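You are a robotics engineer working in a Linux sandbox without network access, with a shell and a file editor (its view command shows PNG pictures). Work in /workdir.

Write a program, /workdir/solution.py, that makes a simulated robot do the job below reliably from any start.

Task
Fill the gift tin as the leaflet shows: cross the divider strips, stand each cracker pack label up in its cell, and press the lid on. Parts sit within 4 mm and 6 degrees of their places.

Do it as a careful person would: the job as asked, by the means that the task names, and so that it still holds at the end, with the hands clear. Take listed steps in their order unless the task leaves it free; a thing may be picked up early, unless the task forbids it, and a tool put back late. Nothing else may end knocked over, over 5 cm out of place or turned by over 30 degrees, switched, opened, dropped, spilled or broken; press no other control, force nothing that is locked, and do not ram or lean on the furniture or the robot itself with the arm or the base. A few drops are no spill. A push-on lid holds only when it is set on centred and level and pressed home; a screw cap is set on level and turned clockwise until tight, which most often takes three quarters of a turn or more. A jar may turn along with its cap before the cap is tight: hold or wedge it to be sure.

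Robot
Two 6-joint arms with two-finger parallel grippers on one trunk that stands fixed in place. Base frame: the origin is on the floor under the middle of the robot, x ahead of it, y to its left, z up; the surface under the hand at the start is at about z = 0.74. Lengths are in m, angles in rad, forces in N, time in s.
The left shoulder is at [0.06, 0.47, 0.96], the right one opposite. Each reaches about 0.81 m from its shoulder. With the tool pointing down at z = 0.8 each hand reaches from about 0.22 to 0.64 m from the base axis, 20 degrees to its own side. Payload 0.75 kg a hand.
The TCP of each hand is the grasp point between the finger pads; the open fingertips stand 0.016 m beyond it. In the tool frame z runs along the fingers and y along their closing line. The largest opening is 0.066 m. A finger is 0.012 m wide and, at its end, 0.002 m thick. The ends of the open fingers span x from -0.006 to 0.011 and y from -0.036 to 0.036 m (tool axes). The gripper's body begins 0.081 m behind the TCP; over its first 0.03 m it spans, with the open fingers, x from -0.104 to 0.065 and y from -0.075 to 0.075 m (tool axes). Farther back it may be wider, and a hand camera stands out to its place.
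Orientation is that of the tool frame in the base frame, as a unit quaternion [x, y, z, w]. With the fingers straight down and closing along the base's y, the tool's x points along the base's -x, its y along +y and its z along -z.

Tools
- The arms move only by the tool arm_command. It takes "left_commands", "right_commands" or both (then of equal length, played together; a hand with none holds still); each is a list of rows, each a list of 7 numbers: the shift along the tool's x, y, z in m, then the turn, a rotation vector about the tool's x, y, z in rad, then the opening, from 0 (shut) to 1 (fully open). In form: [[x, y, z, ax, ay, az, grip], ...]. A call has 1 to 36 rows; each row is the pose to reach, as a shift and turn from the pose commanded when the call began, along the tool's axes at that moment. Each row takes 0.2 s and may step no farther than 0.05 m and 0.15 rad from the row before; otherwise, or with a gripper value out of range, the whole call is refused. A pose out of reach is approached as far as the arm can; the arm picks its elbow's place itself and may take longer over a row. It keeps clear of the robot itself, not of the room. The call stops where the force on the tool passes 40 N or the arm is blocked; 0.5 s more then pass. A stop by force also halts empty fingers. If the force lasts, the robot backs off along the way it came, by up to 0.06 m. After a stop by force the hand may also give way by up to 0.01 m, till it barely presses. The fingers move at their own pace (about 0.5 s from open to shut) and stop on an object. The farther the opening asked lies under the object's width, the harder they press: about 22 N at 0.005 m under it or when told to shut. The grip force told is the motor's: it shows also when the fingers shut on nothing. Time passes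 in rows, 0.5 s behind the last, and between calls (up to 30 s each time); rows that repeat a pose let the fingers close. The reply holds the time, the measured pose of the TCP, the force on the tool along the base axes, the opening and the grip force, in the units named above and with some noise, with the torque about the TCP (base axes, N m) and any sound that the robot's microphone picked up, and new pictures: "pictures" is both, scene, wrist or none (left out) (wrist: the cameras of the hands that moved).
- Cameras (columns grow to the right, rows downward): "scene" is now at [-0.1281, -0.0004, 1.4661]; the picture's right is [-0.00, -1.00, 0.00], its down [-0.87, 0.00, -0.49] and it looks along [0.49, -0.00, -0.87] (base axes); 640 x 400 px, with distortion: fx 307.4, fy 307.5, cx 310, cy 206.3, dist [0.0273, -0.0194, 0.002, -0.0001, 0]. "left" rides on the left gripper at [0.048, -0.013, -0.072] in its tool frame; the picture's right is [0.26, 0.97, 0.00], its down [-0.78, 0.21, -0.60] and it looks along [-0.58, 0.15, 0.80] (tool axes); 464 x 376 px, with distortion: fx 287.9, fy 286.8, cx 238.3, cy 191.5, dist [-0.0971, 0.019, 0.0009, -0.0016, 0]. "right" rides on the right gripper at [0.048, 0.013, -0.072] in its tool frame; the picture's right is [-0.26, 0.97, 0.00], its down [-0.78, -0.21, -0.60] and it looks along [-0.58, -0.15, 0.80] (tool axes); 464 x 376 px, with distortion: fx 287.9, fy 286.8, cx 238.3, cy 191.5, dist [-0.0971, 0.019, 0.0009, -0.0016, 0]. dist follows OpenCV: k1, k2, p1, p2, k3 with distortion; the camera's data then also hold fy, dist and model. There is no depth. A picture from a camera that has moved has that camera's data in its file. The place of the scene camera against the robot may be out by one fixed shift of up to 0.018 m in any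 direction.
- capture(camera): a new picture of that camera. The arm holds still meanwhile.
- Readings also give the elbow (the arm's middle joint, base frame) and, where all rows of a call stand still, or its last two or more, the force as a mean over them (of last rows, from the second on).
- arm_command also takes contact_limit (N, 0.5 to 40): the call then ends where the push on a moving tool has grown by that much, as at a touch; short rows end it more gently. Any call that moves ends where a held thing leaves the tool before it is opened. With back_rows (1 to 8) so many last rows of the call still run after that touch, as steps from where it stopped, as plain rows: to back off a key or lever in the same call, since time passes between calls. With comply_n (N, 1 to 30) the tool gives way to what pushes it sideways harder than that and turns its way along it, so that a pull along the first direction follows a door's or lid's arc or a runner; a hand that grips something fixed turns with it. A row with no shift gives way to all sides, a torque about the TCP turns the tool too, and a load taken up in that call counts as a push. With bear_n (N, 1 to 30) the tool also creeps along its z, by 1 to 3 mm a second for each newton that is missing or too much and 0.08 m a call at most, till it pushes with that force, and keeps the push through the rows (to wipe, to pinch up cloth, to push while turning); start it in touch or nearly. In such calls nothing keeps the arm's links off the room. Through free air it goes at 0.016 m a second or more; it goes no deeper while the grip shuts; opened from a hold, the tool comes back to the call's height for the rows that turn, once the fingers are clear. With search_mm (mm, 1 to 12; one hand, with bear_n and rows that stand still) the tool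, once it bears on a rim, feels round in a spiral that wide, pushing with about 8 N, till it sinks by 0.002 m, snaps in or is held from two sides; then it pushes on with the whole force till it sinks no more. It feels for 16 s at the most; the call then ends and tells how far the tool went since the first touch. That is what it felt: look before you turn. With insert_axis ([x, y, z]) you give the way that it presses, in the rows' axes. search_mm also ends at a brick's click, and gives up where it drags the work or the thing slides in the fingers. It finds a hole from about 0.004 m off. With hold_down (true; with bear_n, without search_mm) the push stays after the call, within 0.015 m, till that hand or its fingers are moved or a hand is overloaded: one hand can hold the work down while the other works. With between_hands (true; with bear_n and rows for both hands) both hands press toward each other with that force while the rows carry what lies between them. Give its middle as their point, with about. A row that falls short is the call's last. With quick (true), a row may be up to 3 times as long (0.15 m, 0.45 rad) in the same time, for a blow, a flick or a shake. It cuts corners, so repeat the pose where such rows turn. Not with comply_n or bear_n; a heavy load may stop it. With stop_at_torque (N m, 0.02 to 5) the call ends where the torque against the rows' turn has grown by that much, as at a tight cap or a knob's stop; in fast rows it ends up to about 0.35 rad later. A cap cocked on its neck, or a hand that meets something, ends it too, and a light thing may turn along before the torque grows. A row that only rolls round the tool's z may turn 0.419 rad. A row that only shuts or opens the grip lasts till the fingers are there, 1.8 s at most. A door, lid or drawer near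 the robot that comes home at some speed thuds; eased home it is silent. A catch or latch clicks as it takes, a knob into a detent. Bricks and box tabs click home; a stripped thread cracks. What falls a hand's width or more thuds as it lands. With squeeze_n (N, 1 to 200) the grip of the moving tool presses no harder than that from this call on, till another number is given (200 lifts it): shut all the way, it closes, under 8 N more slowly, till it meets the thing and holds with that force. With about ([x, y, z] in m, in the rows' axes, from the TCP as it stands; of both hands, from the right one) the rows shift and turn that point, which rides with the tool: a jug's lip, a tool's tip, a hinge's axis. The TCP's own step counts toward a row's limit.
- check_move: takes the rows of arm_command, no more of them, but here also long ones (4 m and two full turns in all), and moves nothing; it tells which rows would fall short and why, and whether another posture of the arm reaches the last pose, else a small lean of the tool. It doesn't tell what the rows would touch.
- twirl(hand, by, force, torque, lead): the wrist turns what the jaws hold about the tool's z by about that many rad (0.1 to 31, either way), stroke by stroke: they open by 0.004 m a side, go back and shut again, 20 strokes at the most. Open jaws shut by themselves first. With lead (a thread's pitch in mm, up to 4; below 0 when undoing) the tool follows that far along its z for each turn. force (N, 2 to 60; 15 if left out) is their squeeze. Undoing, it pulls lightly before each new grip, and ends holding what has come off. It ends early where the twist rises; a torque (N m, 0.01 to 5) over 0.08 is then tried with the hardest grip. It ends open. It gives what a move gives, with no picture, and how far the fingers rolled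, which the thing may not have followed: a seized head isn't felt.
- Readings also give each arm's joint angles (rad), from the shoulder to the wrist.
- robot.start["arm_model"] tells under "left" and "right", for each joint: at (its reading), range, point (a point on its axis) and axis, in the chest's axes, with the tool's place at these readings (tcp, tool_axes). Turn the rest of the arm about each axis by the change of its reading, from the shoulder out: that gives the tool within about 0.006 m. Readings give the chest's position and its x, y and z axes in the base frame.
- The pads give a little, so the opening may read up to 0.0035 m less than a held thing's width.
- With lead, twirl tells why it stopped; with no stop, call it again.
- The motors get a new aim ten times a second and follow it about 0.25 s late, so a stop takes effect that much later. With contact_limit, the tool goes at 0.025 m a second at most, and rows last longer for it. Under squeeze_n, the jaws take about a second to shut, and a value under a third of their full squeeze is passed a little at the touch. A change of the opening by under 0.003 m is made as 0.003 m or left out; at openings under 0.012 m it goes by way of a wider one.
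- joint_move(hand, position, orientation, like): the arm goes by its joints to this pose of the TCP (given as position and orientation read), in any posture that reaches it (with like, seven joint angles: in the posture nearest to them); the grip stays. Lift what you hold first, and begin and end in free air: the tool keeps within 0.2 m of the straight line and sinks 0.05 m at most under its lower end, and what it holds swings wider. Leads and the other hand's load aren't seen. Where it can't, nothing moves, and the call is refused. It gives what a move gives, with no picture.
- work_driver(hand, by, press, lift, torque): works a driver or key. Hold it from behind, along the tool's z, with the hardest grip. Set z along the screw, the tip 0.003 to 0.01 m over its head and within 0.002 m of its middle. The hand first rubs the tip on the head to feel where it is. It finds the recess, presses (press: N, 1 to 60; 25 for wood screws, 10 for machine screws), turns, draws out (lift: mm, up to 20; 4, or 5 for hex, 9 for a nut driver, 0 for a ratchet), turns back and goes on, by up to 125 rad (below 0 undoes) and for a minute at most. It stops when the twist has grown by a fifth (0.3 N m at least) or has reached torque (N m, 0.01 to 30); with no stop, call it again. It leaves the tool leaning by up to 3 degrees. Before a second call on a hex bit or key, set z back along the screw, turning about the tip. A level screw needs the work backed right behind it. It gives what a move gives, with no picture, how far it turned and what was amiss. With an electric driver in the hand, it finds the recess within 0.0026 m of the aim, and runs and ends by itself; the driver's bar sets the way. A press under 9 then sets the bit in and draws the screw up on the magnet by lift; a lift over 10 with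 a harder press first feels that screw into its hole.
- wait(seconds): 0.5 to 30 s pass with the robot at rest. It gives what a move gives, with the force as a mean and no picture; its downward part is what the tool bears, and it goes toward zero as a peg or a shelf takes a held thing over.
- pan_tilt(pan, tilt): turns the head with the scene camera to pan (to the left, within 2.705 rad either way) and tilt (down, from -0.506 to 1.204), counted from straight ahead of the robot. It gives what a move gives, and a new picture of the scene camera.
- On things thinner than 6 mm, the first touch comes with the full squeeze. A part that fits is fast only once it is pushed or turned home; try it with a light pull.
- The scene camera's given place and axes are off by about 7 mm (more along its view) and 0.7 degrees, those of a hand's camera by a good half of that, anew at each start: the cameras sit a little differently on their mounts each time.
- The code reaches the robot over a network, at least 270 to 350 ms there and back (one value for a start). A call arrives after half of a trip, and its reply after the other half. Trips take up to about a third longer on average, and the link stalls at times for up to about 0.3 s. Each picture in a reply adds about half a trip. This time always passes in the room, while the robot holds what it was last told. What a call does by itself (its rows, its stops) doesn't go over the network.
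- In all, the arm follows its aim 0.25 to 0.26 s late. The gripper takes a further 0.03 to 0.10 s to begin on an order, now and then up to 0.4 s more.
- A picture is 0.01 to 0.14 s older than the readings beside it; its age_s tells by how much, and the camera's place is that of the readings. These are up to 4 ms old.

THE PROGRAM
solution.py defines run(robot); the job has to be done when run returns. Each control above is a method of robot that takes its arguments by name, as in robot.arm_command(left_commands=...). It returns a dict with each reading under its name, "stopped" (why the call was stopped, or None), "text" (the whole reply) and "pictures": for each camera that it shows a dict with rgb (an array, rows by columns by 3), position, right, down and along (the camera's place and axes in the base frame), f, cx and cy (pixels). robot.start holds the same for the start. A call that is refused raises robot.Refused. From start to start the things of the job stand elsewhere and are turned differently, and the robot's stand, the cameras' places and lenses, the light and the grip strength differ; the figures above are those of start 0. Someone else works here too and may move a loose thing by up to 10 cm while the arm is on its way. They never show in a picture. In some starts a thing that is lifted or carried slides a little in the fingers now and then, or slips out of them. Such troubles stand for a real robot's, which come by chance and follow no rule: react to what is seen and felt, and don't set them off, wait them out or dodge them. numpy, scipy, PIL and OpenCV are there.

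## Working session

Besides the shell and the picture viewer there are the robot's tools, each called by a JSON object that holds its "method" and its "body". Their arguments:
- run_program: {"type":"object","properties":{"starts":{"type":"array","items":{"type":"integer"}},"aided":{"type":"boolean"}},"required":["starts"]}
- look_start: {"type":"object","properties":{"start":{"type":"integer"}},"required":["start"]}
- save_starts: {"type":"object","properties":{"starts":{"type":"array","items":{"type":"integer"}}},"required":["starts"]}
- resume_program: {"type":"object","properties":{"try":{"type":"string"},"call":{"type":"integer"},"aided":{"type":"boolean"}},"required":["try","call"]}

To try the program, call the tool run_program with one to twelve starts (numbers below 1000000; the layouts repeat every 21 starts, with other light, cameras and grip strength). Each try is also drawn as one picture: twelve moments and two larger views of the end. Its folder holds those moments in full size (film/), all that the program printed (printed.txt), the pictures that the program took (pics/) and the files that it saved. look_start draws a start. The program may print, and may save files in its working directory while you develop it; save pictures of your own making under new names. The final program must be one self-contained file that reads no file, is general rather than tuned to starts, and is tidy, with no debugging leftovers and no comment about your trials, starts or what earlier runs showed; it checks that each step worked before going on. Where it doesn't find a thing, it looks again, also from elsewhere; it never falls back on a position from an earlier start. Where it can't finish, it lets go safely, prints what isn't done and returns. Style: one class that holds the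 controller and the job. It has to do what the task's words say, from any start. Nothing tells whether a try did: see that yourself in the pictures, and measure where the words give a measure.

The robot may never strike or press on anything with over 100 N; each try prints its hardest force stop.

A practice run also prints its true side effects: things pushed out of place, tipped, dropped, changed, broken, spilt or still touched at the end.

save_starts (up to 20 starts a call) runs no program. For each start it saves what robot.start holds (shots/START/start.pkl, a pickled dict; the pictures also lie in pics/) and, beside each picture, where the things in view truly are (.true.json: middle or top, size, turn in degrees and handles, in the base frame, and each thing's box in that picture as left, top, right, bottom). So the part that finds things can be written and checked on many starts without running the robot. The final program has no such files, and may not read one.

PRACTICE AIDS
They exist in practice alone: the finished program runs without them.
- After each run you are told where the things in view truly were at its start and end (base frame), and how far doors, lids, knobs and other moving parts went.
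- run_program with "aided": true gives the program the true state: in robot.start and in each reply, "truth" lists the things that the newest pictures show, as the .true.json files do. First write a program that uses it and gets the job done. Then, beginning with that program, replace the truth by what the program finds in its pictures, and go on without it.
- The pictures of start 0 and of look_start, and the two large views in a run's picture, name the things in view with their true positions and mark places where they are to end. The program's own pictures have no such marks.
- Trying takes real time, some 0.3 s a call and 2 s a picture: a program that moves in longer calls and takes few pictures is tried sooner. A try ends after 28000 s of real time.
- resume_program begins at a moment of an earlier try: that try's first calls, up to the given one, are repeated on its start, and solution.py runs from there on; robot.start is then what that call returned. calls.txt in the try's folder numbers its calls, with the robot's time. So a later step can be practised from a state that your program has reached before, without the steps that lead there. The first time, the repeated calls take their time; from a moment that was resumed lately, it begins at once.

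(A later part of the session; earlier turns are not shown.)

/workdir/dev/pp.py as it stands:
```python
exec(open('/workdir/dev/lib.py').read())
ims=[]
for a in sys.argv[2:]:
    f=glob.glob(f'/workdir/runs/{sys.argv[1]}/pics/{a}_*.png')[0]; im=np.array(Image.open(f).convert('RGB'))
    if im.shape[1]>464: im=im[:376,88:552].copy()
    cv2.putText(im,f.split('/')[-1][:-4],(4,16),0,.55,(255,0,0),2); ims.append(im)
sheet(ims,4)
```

{"method": "run_program", "body": {"starts": [629,619,620,625,613,611,614,610,616,618,622,628]}}

```text
start 629: the program ran to its end; ended at 1598 s after 539 calls; force stops 0; side effects: none; picture: runs/058_start629/film.png
truly, at the start (base frame, m): gift tin middle [0.496, -0.065, 0.772], turned 88.0 degrees; divider strip middle [0.48, -0.249, 0.765], turned -18.0 degrees; divider strip middle [0.469, -0.282, 0.765], turned -18.0 degrees; divider strip middle [0.459, -0.314, 0.765], turned -18.0 degrees; divider strip middle [0.449, -0.347, 0.765], turned -18.0 degrees; seaweed cracker pack middle [0.653, 0.014, 0.767], turned 80.0 degrees; soy cracker pack middle [0.339, -0.023, 0.767], turned -77.0 degrees; soy cracker pack middle [0.299, 0.106, 0.767], turned 37.0 degrees; soy cracker pack middle [0.333, -0.211, 0.767], turned 86.0 degrees; seaweed cracker pack middle [0.47, 0.088, 0.767], turned 158.0 degrees; shrimp cracker pack middle [0.425, 0.194, 0.767], turned 175.0 degrees; seaweed cracker pack middle [0.736, 0.253, 0.767], turned 162.0 degrees; seaweed cracker pack middle [0.562, 0.085, 0.767], turned -136.0 degrees; soy cracker pack middle [0.475, 0.327, 0.767], turned 105.0 degrees; tin lid middle [0.569, -0.49, 0.794], turned -89.0 degrees; strip rack middle [0.464, -0.298, 0.749], turned -108.0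 degrees
truly, at the end (base frame, m): gift tin middle [0.3, 0.007, 0.772], turned 89.0 degrees; tin lid middle [0.3, 0.007, 0.799], turned -1.0 degrees; thumb nut middle [0.48, 0.562, 0.817], turned -90.0 degrees; new heating bar middle [0.48, 0.68, 0.801], turned -90.0 degrees; scorched heating bar middle [0.53, 0.405, 0.758], turned 0.0 degrees; strip rack middle [0.464, -0.298, 0.749], turned -108.0 degrees; bar rest middle [0.53, 0.405, 0.746], turned 0.0 degrees; lid block middle [0.569, -0.49, 0.77], turned -89.0 degrees; press bar middle [0.599, 0.68, 0.908], turned to 100.0 degrees (shut 0.0, open 100.0)
truly, parts that move: press bar turns from 0 (shut) to 100 (open) degrees: 100 at the start, 100 to 100 on the way, 100 at the end
The tin is filled and closed.

start 619: the program ran to its end; ended at 1416 s after 463 calls; force stops 0; side effects: none; picture: runs/058_start619/film.png
truly, at the start (base frame, m): gift tin middle [0.497, -0.066, 0.772], turned -87.0 degrees; divider strip middle [0.395, -0.199, 0.765], turned 8.0 degrees; divider strip middle [0.4, -0.233, 0.765], turned 8.0 degrees; divider strip middle [0.405, -0.266, 0.765], turned 8.0 degrees; divider strip middle [0.41, -0.3, 0.765], turned 8.0 degrees; seaweed cracker pack middle [0.336, -0.018, 0.767], turned -15.0 degrees; soy cracker pack middle [0.357, 0.07, 0.767], turned -106.0 degrees; soy cracker pack middle [0.606, 0.299, 0.767], turned 42.0 degrees; soy cracker pack middle [0.395, 0.164, 0.767], turned 10.0 degrees; seaweed cracker pack middle [0.542, 0.094, 0.767], turned -104.0 degrees; shrimp cracker pack middle [0.308, 0.185, 0.767], turned 3.0 degrees; seaweed cracker pack middle [0.411, 0.286, 0.767], turned 71.0 degrees; seaweed cracker pack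 middle [0.495, 0.282, 0.767], turned -128.0 degrees; soy cracker pack middle [0.652, 0.01, 0.767], turned -167.0 degrees; tin lid middle [0.461, -0.465, 0.794], turned -82.0 degrees; strip rack middle [0.403, -0.249, 0.749], turned -82.0 degrees
truly, at the end (base frame, m): gift tin middle [0.29, 0.002, 0.772], turned -91.0 degrees; tin lid middle [0.29, 0.002, 0.8], turned -91.0 degrees; thumb nut middle [0.48, 0.562, 0.817], turned -90.0 degrees; lid block middle [0.461, -0.465, 0.77], turned -82.0 degrees; new heating bar middle [0.48, 0.68, 0.801], turned -90.0 degrees; scorched heating bar middle [0.53, 0.405, 0.758], turned 0.0 degrees; strip rack middle [0.403, -0.25, 0.749], turned -82.0 degrees; bar rest middle [0.53, 0.405, 0.746], turned 0.0 degrees; press bar middle [0.599, 0.68, 0.908], turned to 100.0 degrees (shut 0.0, open 100.0)
truly, parts that move: press bar turns from 0 (shut) to 100 (open) degrees: 100 at the start, 100 to 100 on the way, 100 at the end
The tin is filled and closed.

start 620: the program ran to its end; ended at 1620 s after 513 calls; force stops 0; side effects: none; picture: runs/058_start620/film.png
truly, at the start (base frame, m): gift tin middle [0.603, -0.132, 0.772], turned -95.0 degrees; divider strip middle [0.606, -0.268, 0.765], turned 2.0 degrees; divider strip middle [0.607, -0.302, 0.765], turned 2.0 degrees; divider strip middle [0.608, -0.336, 0.765], turned 2.0 degrees; divider strip middle [0.61, -0.37, 0.765], turned 2.0 degrees; seaweed cracker pack middle [0.415, -0.21, 0.767], turned -6.0 degrees; soy cracker pack middle [0.333, 0.178, 0.767], turned -81.0 degrees; soy cracker pack middle [0.704, 0.218, 0.767], turned 121.0 degrees; soy cracker pack middle [0.582, 0.246, 0.767], turned -7.0 degrees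; seaweed cracker pack middle [0.609, 0.159, 0.767], turned -44.0 degrees; shrimp cracker pack middle [0.444, 0.206, 0.767], turned -153.0 degrees; seaweed cracker pack middle [0.413, -0.065, 0.767], turned -129.0 degrees; seaweed cracker pack middle [0.627, 0.078, 0.767], turned -169.0 degrees; soy cracker pack middle [0.286, -0.065, 0.767], turned -66.0 degrees; tin lid middle [0.541, -0.495, 0.794], turned -87.0 degrees; strip rack middle [0.608, -0.319, 0.749], turned -88.0 degrees
truly, at the end (base frame, m): gift tin middle [0.296, 0.008, 0.772], turned -92.0 degrees; tin lid middle [0.296, 0.007, 0.8], turned -2.0 degrees; thumb nut middle [0.53, 0.512, 0.817], turned -90.0 degrees; lid block middle [0.541, -0.495, 0.77], turned -87.0 degrees; new heating bar middle [0.53, 0.63, 0.801], turned -90.0 degrees; press bar middle [0.649, 0.63, 0.908], turned to 100.0 degrees (shut 0.0, open 100.0); scorched heating bar middle [0.58, 0.355, 0.758], turned 0.0 degrees; bar rest middle [0.58, 0.355, 0.746], turned 0.0 degrees
truly, parts that move: press bar turns from 0 (shut) to 100 (open) degrees: 100 at the start, 100 to 100 on the way, 100 at the end
Setback: a soy pack isn't where it was.
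The tin is filled and closed.

start 625: the program ran to its end; ended at 1542 s after 496 calls; force stops 0; side effects: none; picture: runs/058_start625/film.png
truly, at the start (base frame, m): gift tin middle [0.515, 0.143, 0.772], turned -87.0 degrees; divider strip middle [0.411, -0.009, 0.765], turned 11.0 degrees; divider strip middle [0.417, -0.042, 0.765], turned 11.0 degrees; divider strip middle [0.424, -0.075, 0.765], turned 11.0 degrees; divider strip middle [0.431, -0.108, 0.765], turned 11.0 degrees; seaweed cracker pack middle [0.262, 0.151, 0.767], turned 26.0 degrees; soy cracker pack middle [0.519, 0.349, 0.767], turned -128.0 degrees; soy cracker pack middle [0.568, 0.522, 0.767], turned -141.0 degrees; soy cracker pack middle [0.615, 0.303, 0.767], turned 45.0 degrees; seaweed cracker pack middle [0.658, 0.165, 0.767], turned 2.0 degrees; shrimp cracker pack middle [0.255, 0.482, 0.767], turned -74.0 degrees; seaweed cracker pack middle [0.464, 0.476, 0.767], turned -3.0 degrees; seaweed cracker pack middle [0.343, 0.086, 0.767], turned 116.0 degrees; soy cracker pack middle [0.678, 0.464, 0.767], turned 143.0 degrees; tin lid middle [0.594, -0.286, 0.794], turned -53.0 degrees; strip rack middle [0.421, -0.059, 0.749], turned -79.0 degrees
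truly, at the end (base frame, m): gift tin middle [0.293, 0.086, 0.772], turned -75.0 degrees; tin lid middle [0.293, 0.086, 0.8], turned 16.0 degrees; scorched heating bar middle [0.53, 0.605, 0.758], turned 0.0 degrees; bar rest middle [0.53, 0.605, 0.746], turned 0.0 degrees; thumb nut middle [0.48, 0.762, 0.817], turned -90.0 degrees; lid block middle [0.594, -0.286, 0.77], turned -53.0 degrees
The tin is filled and closed.

start 613: the program ran to its end; ended at 1539 s after 510 calls; force stops 0; side effects: none; picture: runs/058_start613/film.png
truly, at the start (base frame, m): gift tin middle [0.555, -0.091, 0.772], turned -89.0 degrees; divider strip middle [0.557, -0.22, 0.765], turned 1.0 degrees; divider strip middle [0.558, -0.254, 0.765], turned 1.0 degrees; divider strip middle [0.559, -0.288, 0.765], turned 1.0 degrees; divider strip middle [0.56, -0.322, 0.765], turned 1.0 degrees; seaweed cracker pack middle [0.224, -0.001, 0.767], turned -74.0 degrees; soy cracker pack middle [0.272, 0.289, 0.767], turned -143.0 degrees; soy cracker pack middle [0.414, 0.092, 0.767], turned -52.0 degrees; soy cracker pack middle [0.496, 0.074, 0.767], turned -12.0 degrees; seaweed cracker pack middle [0.375, 0.182, 0.767], turned -163.0 degrees; shrimp cracker pack middle [0.524, 0.313, 0.767], turned 69.0 degrees; seaweed cracker pack middle [0.576, 0.088, 0.767], turned 153.0 degrees; seaweed cracker pack middle [0.533, 0.195, 0.767], turned 176.0 degrees; soy cracker pack middle [0.711, 0.193, 0.767], turned -9.0 degrees; tin lid middle [0.488, -0.478, 0.794], turned -100.0 degrees; strip rack middle [0.558, -0.271, 0.749], turned -89.0 degrees
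truly, at the end (base frame, m): gift tin middle [0.299, 0.007, 0.772], turned -91.0 degrees; tin lid middle [0.299, 0.007, 0.799], turned -91.0 degrees; thumb nut middle [0.48, 0.562, 0.817], turned -90.0 degrees; lid block middle [0.488, -0.478, 0.77], turned -100.0 degrees; new heating bar middle [0.48, 0.68, 0.801], turned -90.0 degrees; scorched heating bar middle [0.53, 0.405, 0.758], turned 0.0 degrees; bar rest middle [0.53, 0.405, 0.746], turned 0.0 degrees; press bar middle [0.599, 0.68, 0.908], turned to 100.0 degrees (shut 0.0, open 100.0); strip rack middle [0.558, -0.271, 0.749], turned -89.0 degrees
truly, parts that move: press bar turns from 0 (shut) to 100 (open) degrees: 100 at the start, 100 to 100 on the way, 100 at the end
The tin is filled and closed.

start 611: the program ran to its end; ended at 1457 s after 471 calls; force stops 0; side effects: none; picture: runs/058_start611/film.png
truly, at the start (base frame, m): gift tin middle [0.484, 0.036, 0.772], turned -90.0 degrees; divider strip middle [0.502, -0.088, 0.765], turned 2.0 degrees; divider strip middle [0.503, -0.122, 0.765], turned 2.0 degrees; divider strip middle [0.504, -0.156, 0.765], turned 2.0 degrees; divider strip middle [0.505, -0.19, 0.765], turned 2.0 degrees; seaweed cracker pack middle [0.456, 0.184, 0.767], turned -112.0 degrees; soy cracker pack middle [0.708, 0.364, 0.767], turned 105.0 degrees; soy cracker pack middle [0.472, 0.326, 0.767], turned 49.0 degrees; soy cracker pack middle [0.658, 0.177, 0.767], turned -7.0 degrees; seaweed cracker pack middle [0.311, 0.073, 0.767], turned -179.0 degrees; shrimp cracker pack middle [0.609, 0.356, 0.767], turned 104.0 degrees; seaweed cracker pack middle [0.572, 0.182, 0.767], turned -167.0 degrees; seaweed cracker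 pack middle [0.643, 0.281, 0.767], turned -175.0 degrees; soy cracker pack middle [0.365, 0.238, 0.767], turned 138.0 degrees; tin lid middle [0.517, -0.34, 0.794], turned -82.0 degrees; strip rack middle [0.503, -0.139, 0.749], turned -88.0 degrees
truly, at the end (base frame, m): gift tin middle [0.295, 0.009, 0.772], turned -90.0 degrees; tin lid middle [0.295, 0.009, 0.8], turned 0.0 degrees; thumb nut middle [0.48, 0.662, 0.817], turned -90.0 degrees; scorched heating bar middle [0.53, 0.505, 0.758], turned 0.0 degrees; lid block middle [0.517, -0.34, 0.77], turned -82.0 degrees; bar rest middle [0.53, 0.505, 0.746], turned 0.0 degrees; new heating bar middle [0.48, 0.78, 0.801], turned -90.0 degrees
The tin is filled and closed.

start 614: the program ran to its end; ended at 1545 s after 502 calls; force stops 0; side effects: none; picture: runs/058_start614/film.png
truly, at the start (base frame, m): gift tin middle [0.378, -0.005, 0.772], turned -93.0 degrees; divider strip middle [0.52, -0.135, 0.765], turned 4.0 degrees; divider strip middle [0.522, -0.169, 0.765], turned 4.0 degrees; divider strip middle [0.524, -0.203, 0.765], turned 4.0 degrees; divider strip middle [0.526, -0.237, 0.765], turned 4.0 degrees; seaweed cracker pack middle [0.597, -0.071, 0.767], turned -61.0 degrees; soy cracker pack middle [0.527, 0.188, 0.767], turned 48.0 degrees; soy cracker pack middle [0.34, 0.201, 0.767], turned 139.0 degrees; soy cracker pack middle [0.433, 0.182, 0.767], turned 23.0 degrees; seaweed cracker pack middle [0.386, 0.294, 0.767], turned -110.0 degrees; shrimp cracker pack middle [0.52, 0.103, 0.767], turned 107.0 degrees; seaweed cracker pack middle [0.712, 0.239, 0.767], turned 156.0 degrees; seaweed cracker pack middle [0.648, 0.132, 0.767], turned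 -179.0 degrees; soy cracker pack middle [0.631, 0.282, 0.767], turned 13.0 degrees; tin lid middle [0.392, -0.387, 0.794], turned -61.0 degrees; strip rack middle [0.523, -0.186, 0.749], turned -86.0 degrees
truly, at the end (base frame, m): gift tin middle [0.297, 0.006, 0.772], turned -89.0 degrees; tin lid middle [0.297, 0.006, 0.799], turned -89.0 degrees; lid block middle [0.392, -0.387, 0.77], turned -61.0 degrees; thumb nut middle [0.48, 0.662, 0.817], turned -90.0 degrees; scorched heating bar middle [0.53, 0.505, 0.758], turned 0.0 degrees; bar rest middle [0.53, 0.505, 0.746], turned 0.0 degrees; new heating bar middle [0.48, 0.78, 0.801], turned -90.0 degrees
Setback: a soy pack isn't where it was.
The tin is filled and closed.

start 610: the program ran to its end; ended at 1462 s after 480 calls; force stops 0; side effects: none; picture: runs/058_start610/film.png
truly, at the start (base frame, m): gift tin middle [0.515, 0.04, 0.772], turned -89.0 degrees; divider strip middle [0.544, -0.11, 0.765], turned 2.0 degrees; divider strip middle [0.546, -0.144, 0.765], turned 2.0 degrees; divider strip middle [0.547, -0.178, 0.765], turned 2.0 degrees; divider strip middle [0.549, -0.212, 0.765], turned 2.0 degrees; seaweed cracker pack middle [0.653, -0.056, 0.767], turned 89.0 degrees; soy cracker pack middle [0.416, 0.275, 0.767], turned 15.0 degrees; soy cracker pack middle [0.634, 0.273, 0.767], turned 88.0 degrees; soy cracker pack middle [0.35, 0.149, 0.767], turned -107.0 degrees; seaweed cracker pack middle [0.546, 0.376, 0.767], turned -170.0 degrees; shrimp cracker pack middle [0.556, 0.292, 0.767], turned -139.0 degrees; seaweed cracker pack middle [0.564, 0.182, 0.767], turned -69.0 degrees; seaweed cracker pack middle [0.478, 0.193, 0.767], turned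 -167.0 degrees; soy cracker pack middle [0.654, 0.357, 0.767], turned -47.0 degrees; tin lid middle [0.427, -0.349, 0.794], turned -87.0 degrees; scorched heating bar middle [0.53, 0.505, 0.758], turned 0.0 degrees
truly, at the end (base frame, m): gift tin middle [0.296, 0.005, 0.772], turned -91.0 degrees; tin lid middle [0.296, 0.005, 0.799], turned -91.0 degrees; lid block middle [0.427, -0.349, 0.77], turned -87.0 degrees; thumb nut middle [0.48, 0.662, 0.817], turned -90.0 degrees; scorched heating bar middle [0.53, 0.505, 0.758], turned 0.0 degrees; bar rest middle [0.53, 0.505, 0.746], turned 0.0 degrees; new heating bar middle [0.48, 0.78, 0.801], turned -90.0 degrees
The tin is filled and closed.

start 616: the program ran to its end; ended at 1488 s after 492 calls; force stops 0; side effects: none; picture: runs/058_start616/film.png
truly, at the start (base frame, m): gift tin middle [0.564, -0.071, 0.772], turned -14.0 degrees; divider strip middle [0.499, -0.209, 0.765], turned -1.0 degrees; divider strip middle [0.499, -0.243, 0.765], turned -1.0 degrees; divider strip middle [0.499, -0.277, 0.765], turned -1.0 degrees; divider strip middle [0.498, -0.311, 0.765], turned -1.0 degrees; seaweed cracker pack middle [0.529, 0.152, 0.767], turned 14.0 degrees; soy cracker pack middle [0.324, 0.254, 0.767], turned 67.0 degrees; soy cracker pack middle [0.433, 0.24, 0.767], turned 179.0 degrees; soy cracker pack middle [0.558, 0.234, 0.767], turned -159.0 degrees; seaweed cracker pack middle [0.418, 0.094, 0.767], turned -63.0 degrees; shrimp cracker pack middle [0.432, 0.321, 0.767], turned -93.0 degrees; seaweed cracker pack middle [0.36, -0.1, 0.767], turned 146.0 degrees; seaweed cracker pack middle [0.671, 0.252, 0.767], turned 54.0 degrees; soy cracker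 pack middle [0.391, 0.011, 0.767], turned 149.0 degrees; tin lid middle [0.507, -0.459, 0.794], turned -84.0 degrees; strip rack middle [0.499, -0.26, 0.749], turned -91.0 degrees
truly, at the end (base frame, m): gift tin middle [0.296, 0.011, 0.772], turned -1.0 degrees; tin lid middle [0.296, 0.011, 0.8], turned -1.0 degrees; thumb nut middle [0.48, 0.562, 0.817], turned -90.0 degrees; lid block middle [0.507, -0.459, 0.77], turned -84.0 degrees; new heating bar middle [0.48, 0.68, 0.801], turned -90.0 degrees; scorched heating bar middle [0.53, 0.405, 0.758], turned 0.0 degrees; bar rest middle [0.53, 0.405, 0.746], turned 0.0 degrees; press bar middle [0.599, 0.68, 0.908], turned to 100.0 degrees (shut 0.0, open 100.0); strip rack middle [0.499, -0.26, 0.749], turned -91.0 degrees
truly, parts that move: press bar turns from 0 (shut) to 100 (open) degrees: 100 at the start, 100 to 100 on the way, 100 at the end
The tin is filled and closed.

start 618: the program ran to its end; ended at 1570 s after 529 calls; force stops 0; side effects: none; picture: runs/058_start618/film.png
truly, at the start (base frame, m): gift tin middle [0.51, -0.07, 0.772], turned -90.0 degrees; divider strip middle [0.564, -0.191, 0.765], turned -1.0 degrees; divider strip middle [0.563, -0.225, 0.765], turned -1.0 degrees; divider strip middle [0.563, -0.259, 0.765], turned -1.0 degrees; divider strip middle [0.562, -0.293, 0.765], turned -1.0 degrees; seaweed cracker pack middle [0.366, -0.255, 0.767], turned -13.0 degrees; soy cracker pack middle [0.331, 0.167, 0.767], turned 52.0 degrees; soy cracker pack middle [0.694, 0.215, 0.767], turned 43.0 degrees; soy cracker pack middle [0.294, 0.008, 0.767], turned -77.0 degrees; seaweed cracker pack middle [0.374, 0.077, 0.767], turned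 -8.0 degrees; shrimp cracker pack middle [0.452, 0.261, 0.767], turned -138.0 degrees; seaweed cracker pack middle [0.626, 0.104, 0.767], turned 125.0 degrees; seaweed cracker pack middle [0.545, 0.099, 0.767], turned 174.0 degrees; soy cracker pack middle [0.585, 0.214, 0.767], turned -178.0 degrees; tin lid middle [0.571, -0.433, 0.794], turned -87.0 degrees; new heating bar middle [0.48, 0.68, 0.801], turned -90.0 degrees
truly, at the end (base frame, m): gift tin middle [0.308, 0.006, 0.772], turned -91.0 degrees; tin lid middle [0.308, 0.006, 0.8], turned -1.0 degrees; thumb nut middle [0.48, 0.562, 0.817], turned -90.0 degrees; new heating bar middle [0.48, 0.68, 0.801], turned -90.0 degrees; scorched heating bar middle [0.53, 0.405, 0.758], turned 0.0 degrees; bar rest middle [0.53, 0.405, 0.746], turned 0.0 degrees; lid block middle [0.571, -0.433, 0.77], turned -87.0 degrees; press bar middle [0.599, 0.68, 0.908], turned to 100.0 degrees (shut 0.0, open 100.0)
truly, parts that move: press bar turns from 0 (shut) to 100 (open) degrees: 100 at the start, 100 to 100 on the way, 100 at the end
Setback: the right arm was stopped.
The tin is filled and closed.

start 622: the program ran to its end; ended at 1407 s after 458 calls; force stops 0; side effects: none; picture: runs/058_start622/film.png
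truly, at the start (base frame, m): gift tin middle [0.467, 0.016, 0.772], turned -88.0 degrees; divider strip middle [0.506, -0.122, 0.765], turned 0.0 degrees; divider strip middle [0.506, -0.156, 0.765], turned 0.0 degrees; divider strip middle [0.506, -0.19, 0.765], turned 0.0 degrees; divider strip middle [0.506, -0.224, 0.765], turned 0.0 degrees; seaweed cracker pack middle [0.569, 0.248, 0.767], turned -2.0 degrees; soy cracker pack middle [0.726, 0.283, 0.767], turned 79.0 degrees; soy cracker pack middle [0.381, 0.422, 0.767], turned -30.0 degrees; soy cracker pack middle [0.24, 0.081, 0.767], turned 91.0 degrees; seaweed cracker pack middle [0.469, 0.183, 0.767], turned -19.0 degrees; shrimp cracker pack middle [0.511, 0.377, 0.767], turned 44.0 degrees; seaweed cracker pack middle [0.364, 0.247, 0.767], turned 49.0 degrees; seaweed cracker pack middle [0.479, 0.272, 0.767], turned 104.0 degrees; soy cracker pack middle [0.627, 0.388, 0.767], turned 173.0 degrees; tin lid middle [0.389, -0.347, 0.794], turned -88.0 degrees; strip rack middle [0.506, -0.173, 0.749], turned -90.0 degrees
truly, at the end (base frame, m): gift tin middle [0.3, 0.003, 0.772], turned -90.0 degrees; tin lid middle [0.3, 0.003, 0.799], turned -90.0 degrees; lid block middle [0.389, -0.347, 0.77], turned -88.0 degrees; thumb nut middle [0.48, 0.662, 0.817], turned -90.0 degrees; scorched heating bar middle [0.53, 0.505, 0.758], turned 0.0 degrees; bar rest middle [0.53, 0.505, 0.746], turned 0.0 degrees; new heating bar middle [0.48, 0.78, 0.801], turned -90.0 degrees
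Setback: a seaweed pack isn't where it was.
The tin is filled and closed.

start 628: the program ran to its end; ended at 1603 s after 517 calls; force stops 0; side effects: none; picture: runs/058_start628/film.png
truly, at the start (base frame, m): gift tin middle [0.51, -0.02, 0.772], turned -90.0 degrees; divider strip middle [0.513, -0.157, 0.765], turned 18.0 degrees; divider strip middle [0.523, -0.19, 0.765], turned 18.0 degrees; divider strip middle [0.534, -0.222, 0.765], turned 18.0 degrees; divider strip middle [0.544, -0.255, 0.765], turned 18.0 degrees; seaweed cracker pack middle [0.465, 0.354, 0.767], turned 105.0 degrees; soy cracker pack middle [0.288, 0.164, 0.767], turned -21.0 degrees; soy cracker pack middle [0.515, 0.235, 0.767], turned -84.0 degrees; soy cracker pack middle [0.548, 0.161, 0.767], turned -3.0 degrees; seaweed cracker pack middle [0.364, 0.311, 0.767], turned -116.0 degrees; shrimp cracker pack middle [0.426, 0.12, 0.767], turned 101.0 degrees; seaweed cracker pack middle [0.664, -0.046, 0.767], turned -4.0 degrees; seaweed cracker pack middle [0.685, 0.254, 0.767], turned -5.0 degrees; soy cracker pack middle [0.639, 0.377, 0.767], turned -3.0 degrees; tin lid middle [0.48, -0.451, 0.794], turned -121.0 degrees; strip rack middle [0.528, -0.206, 0.749], turned -72.0 degrees
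truly, at the end (base frame, m): gift tin middle [0.287, 0.012, 0.772], turned -90.0 degrees; tin lid middle [0.287, 0.012, 0.799], turned -90.0 degrees; thumb nut middle [0.48, 0.612, 0.817], turned -90.0 degrees; lid block middle [0.48, -0.451, 0.77], turned -121.0 degrees; scorched heating bar middle [0.53, 0.455, 0.758], turned 0.0 degrees; bar rest middle [0.53, 0.455, 0.746], turned 0.0 degrees; new heating bar middle [0.48, 0.73, 0.801], turned -90.0 degrees; press bar middle [0.599, 0.73, 0.908], turned to 100.0 degrees (shut 0.0, open 100.0)
truly, parts that move: press bar turns from 0 (shut) to 100 (open) degrees: 100 at the start, 100 to 100 on the way, 100 at the end
Setback: the tin isn't where it was.
The tin is filled and closed.
```

```bash
cd /workdir; python3 dev/verify.py '058_*' 2>&1 | tail -30; cp tmp/a.png tmp/v058.png; python3 dev/around.py 058_start618 | head -30; cat dev/around.py
```

```text
start610 479_left.png tin fit 0.87 pack offsets mm [2.1 0.4 2.  0.6 1.5 1.1 1.6 0.9 nan]
start611 471_left.png tin fit 0.91 pack offsets mm [1.3 0.9 1.1 0.2 0.9 0.4 0.7 0.6 0.6]
start613 521_left.png tin fit 1.00 pack offsets mm [0.7 0.6 0.4 0.6 0.3 1.1 0.1 0.2 1.2]
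start614 507_left.png tin fit 0.78 pack offsets mm [1.3 2.2 3.  1.5 2.4 0.6 1.6 2.  1.1]
start616 488_left.png tin fit 0.97 pack offsets mm [1.1 0.5 0.3 0.3 1.1 1.1 0.5 1.1 0.8]
start618 527_left.png tin fit 0.96 pack offsets mm [0.2 0.7 0.7 0.2 0.9 0.5 0.6 1.5 0.6]
start619 466_left.png tin fit 1.00 pack offsets mm [0.8 0.9 0.6 0.2 0.1 0.4 0.5 0.7 1. ]
start620 513_left.png tin fit 0.97 pack offsets mm [0.4 0.8 0.5 1.3 0.4 0.7 1.1 0.7 0.3]
start622 463_left.png tin fit 0.96 pack offsets mm [0.4 0.8 0.5 0.3 0.6 1.1 0.9 1.  0.6]
start625 496_left.png tin fit 0.80 pack offsets mm [0.4 1.8 2.2 1.  1.2 1.9 0.9 2.4 1.5]
start628 532_left.png tin fit 0.93 pack offsets mm [0.3 0.4 1.3 0.3 0.9 1.1 0.7 0.2 1.4]
start629 536_left.png tin fit 0.80 pack offsets mm [nan 1.9 2.3 2.  3.1 0.3 0.9 3.1 1.5]
058_start618 [('23', '032_right'), ('35', '049_right'), ('39', '055_right'), ('43', '060_right'), ('54', '074_scene')]
    arm3.2 arm2.4 arm2.5 arm2.4 arm3.0 arm3.6 arm2.2 arm1.6 arm7.2 joi1.1 cap0.2
# around.py RUN: the pictures and calls around each setback
import glob,os,sys
for run in sys.argv[1:]:
    calls=[l.split() for l in open(f'/workdir/runs/{run}/calls.txt')]
    caps=[c for c in calls if c[3] in('capture','pan_tilt')]
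    F=sorted(f for f in os.listdir(f'/workdir/runs/{run}/pics') if f.endswith('png') and not f.startswith('000'))
    for i,(c,f) in enumerate(zip(caps,F)):
        if 'scene' in f and i>1:
            print(run,[(x[0],y[:-4]) for x,y in zip(caps[i-4:i+1],F[i-4:i+1])])
            a=int(caps[i-1][0]); print('   ',' '.join(f'{calls[k][3][:3]}{float(calls[k][1])-float(calls[k-1][1]):.1f}' for k in range(a,int(c[0]))))
```

View /workdir/tmp/v058.png

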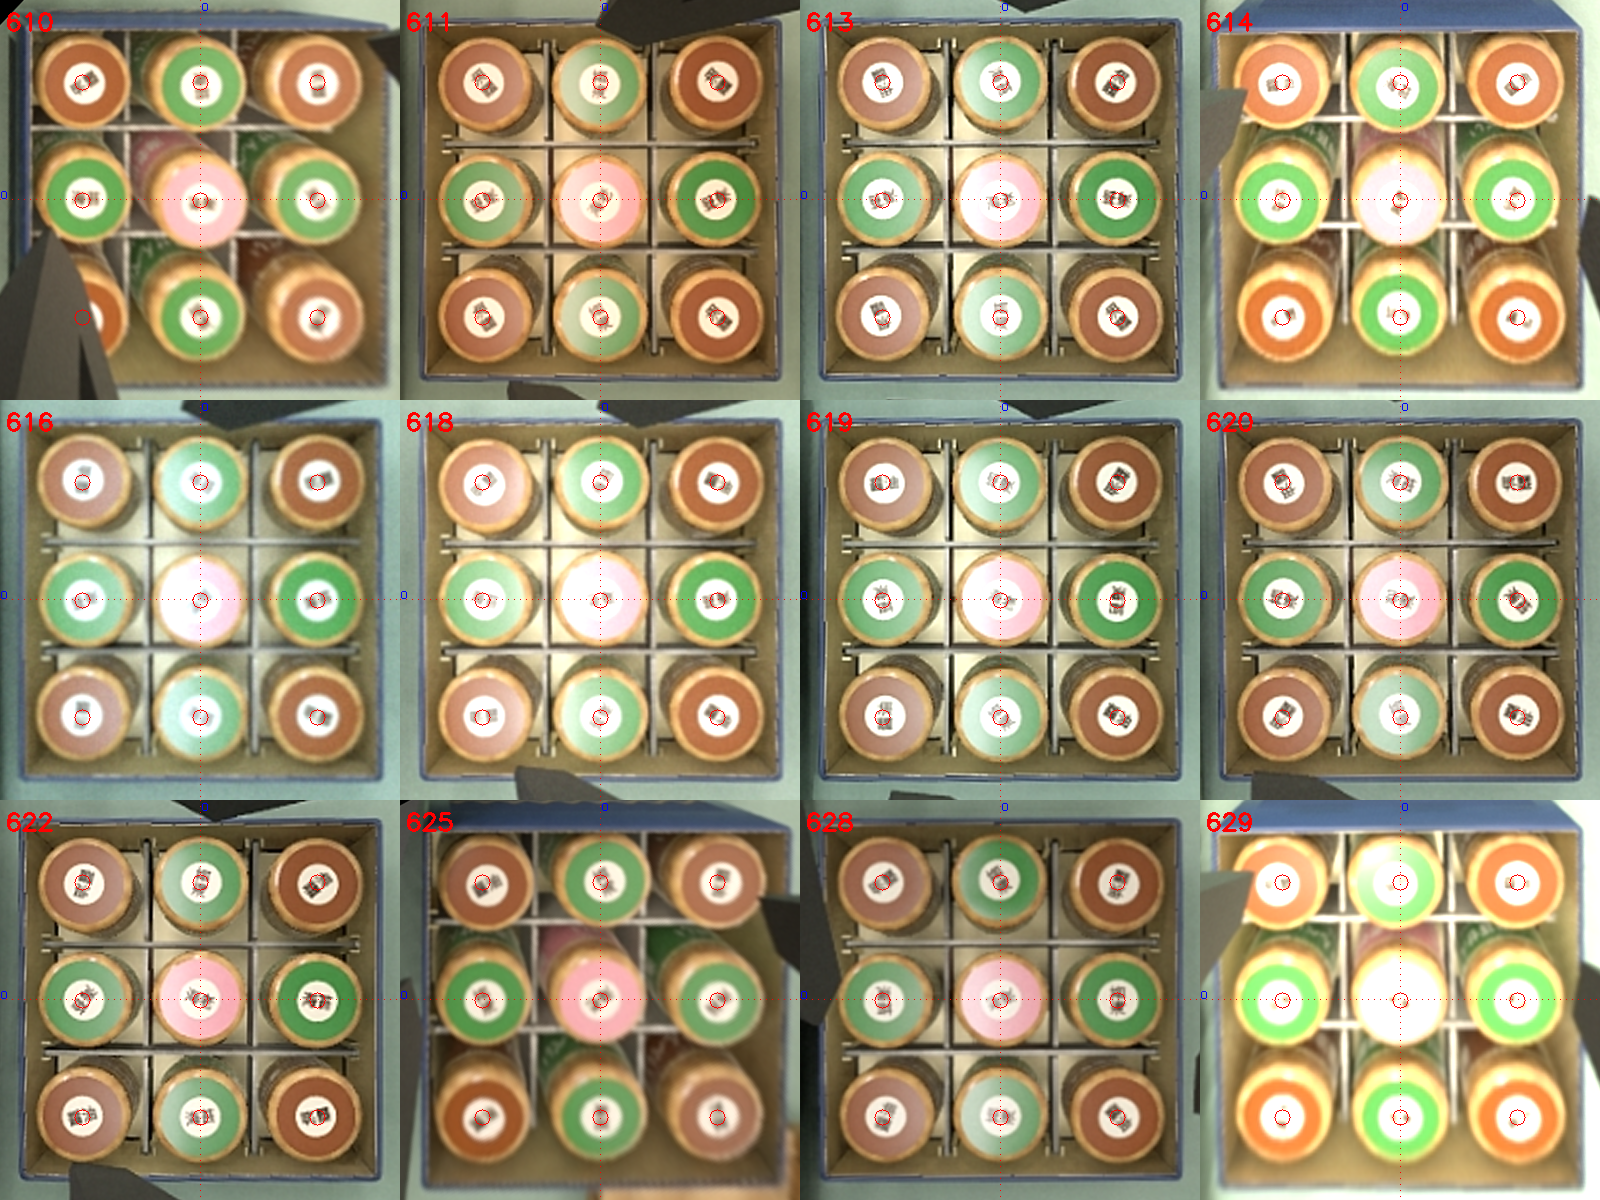

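```bash
cd /workdir; ls runs/058_start618/pics | grep png | sed -n 4,20p | tr '\n' ' '; python3 dev/pp.py 058_start618 006 055 060 074 2>&1 | tail -1; sed -n 40,60p runs/058_start618/calls.txt | tr '\n' ';'
```

```text
001_scene.png 004_scene.png 007_left.png 011_left.png 016_right.png 020_right.png 025_right.png 030_right.png 032_right.png 049_right.png 055_right.png 060_right.png 074_scene.png 076_left.png 080_left.png 084_right.png 087_right.png IndexError: list index out of range
40 130.3 s arm_command;41 133.7 s arm_command;42 136.1 s arm_command;43 136.4 s capture;44 139.6 s arm_command;45 142.0 s arm_command;46 144.5 s arm_command;47 146.9 s arm_command;48 149.9 s arm_command;49 153.5 s arm_command;50 155.7 s arm_command;51 157.3 s arm_command;52 164.5 s arm_command;53 165.6 s joint_move;54 165.8 s capture;55 173.8 s arm_command;56 174.1 s capture;57 181.0 s arm_command;58 182.6 s arm_command;59 182.9 s capture;60 190.3 s arm_command;
```

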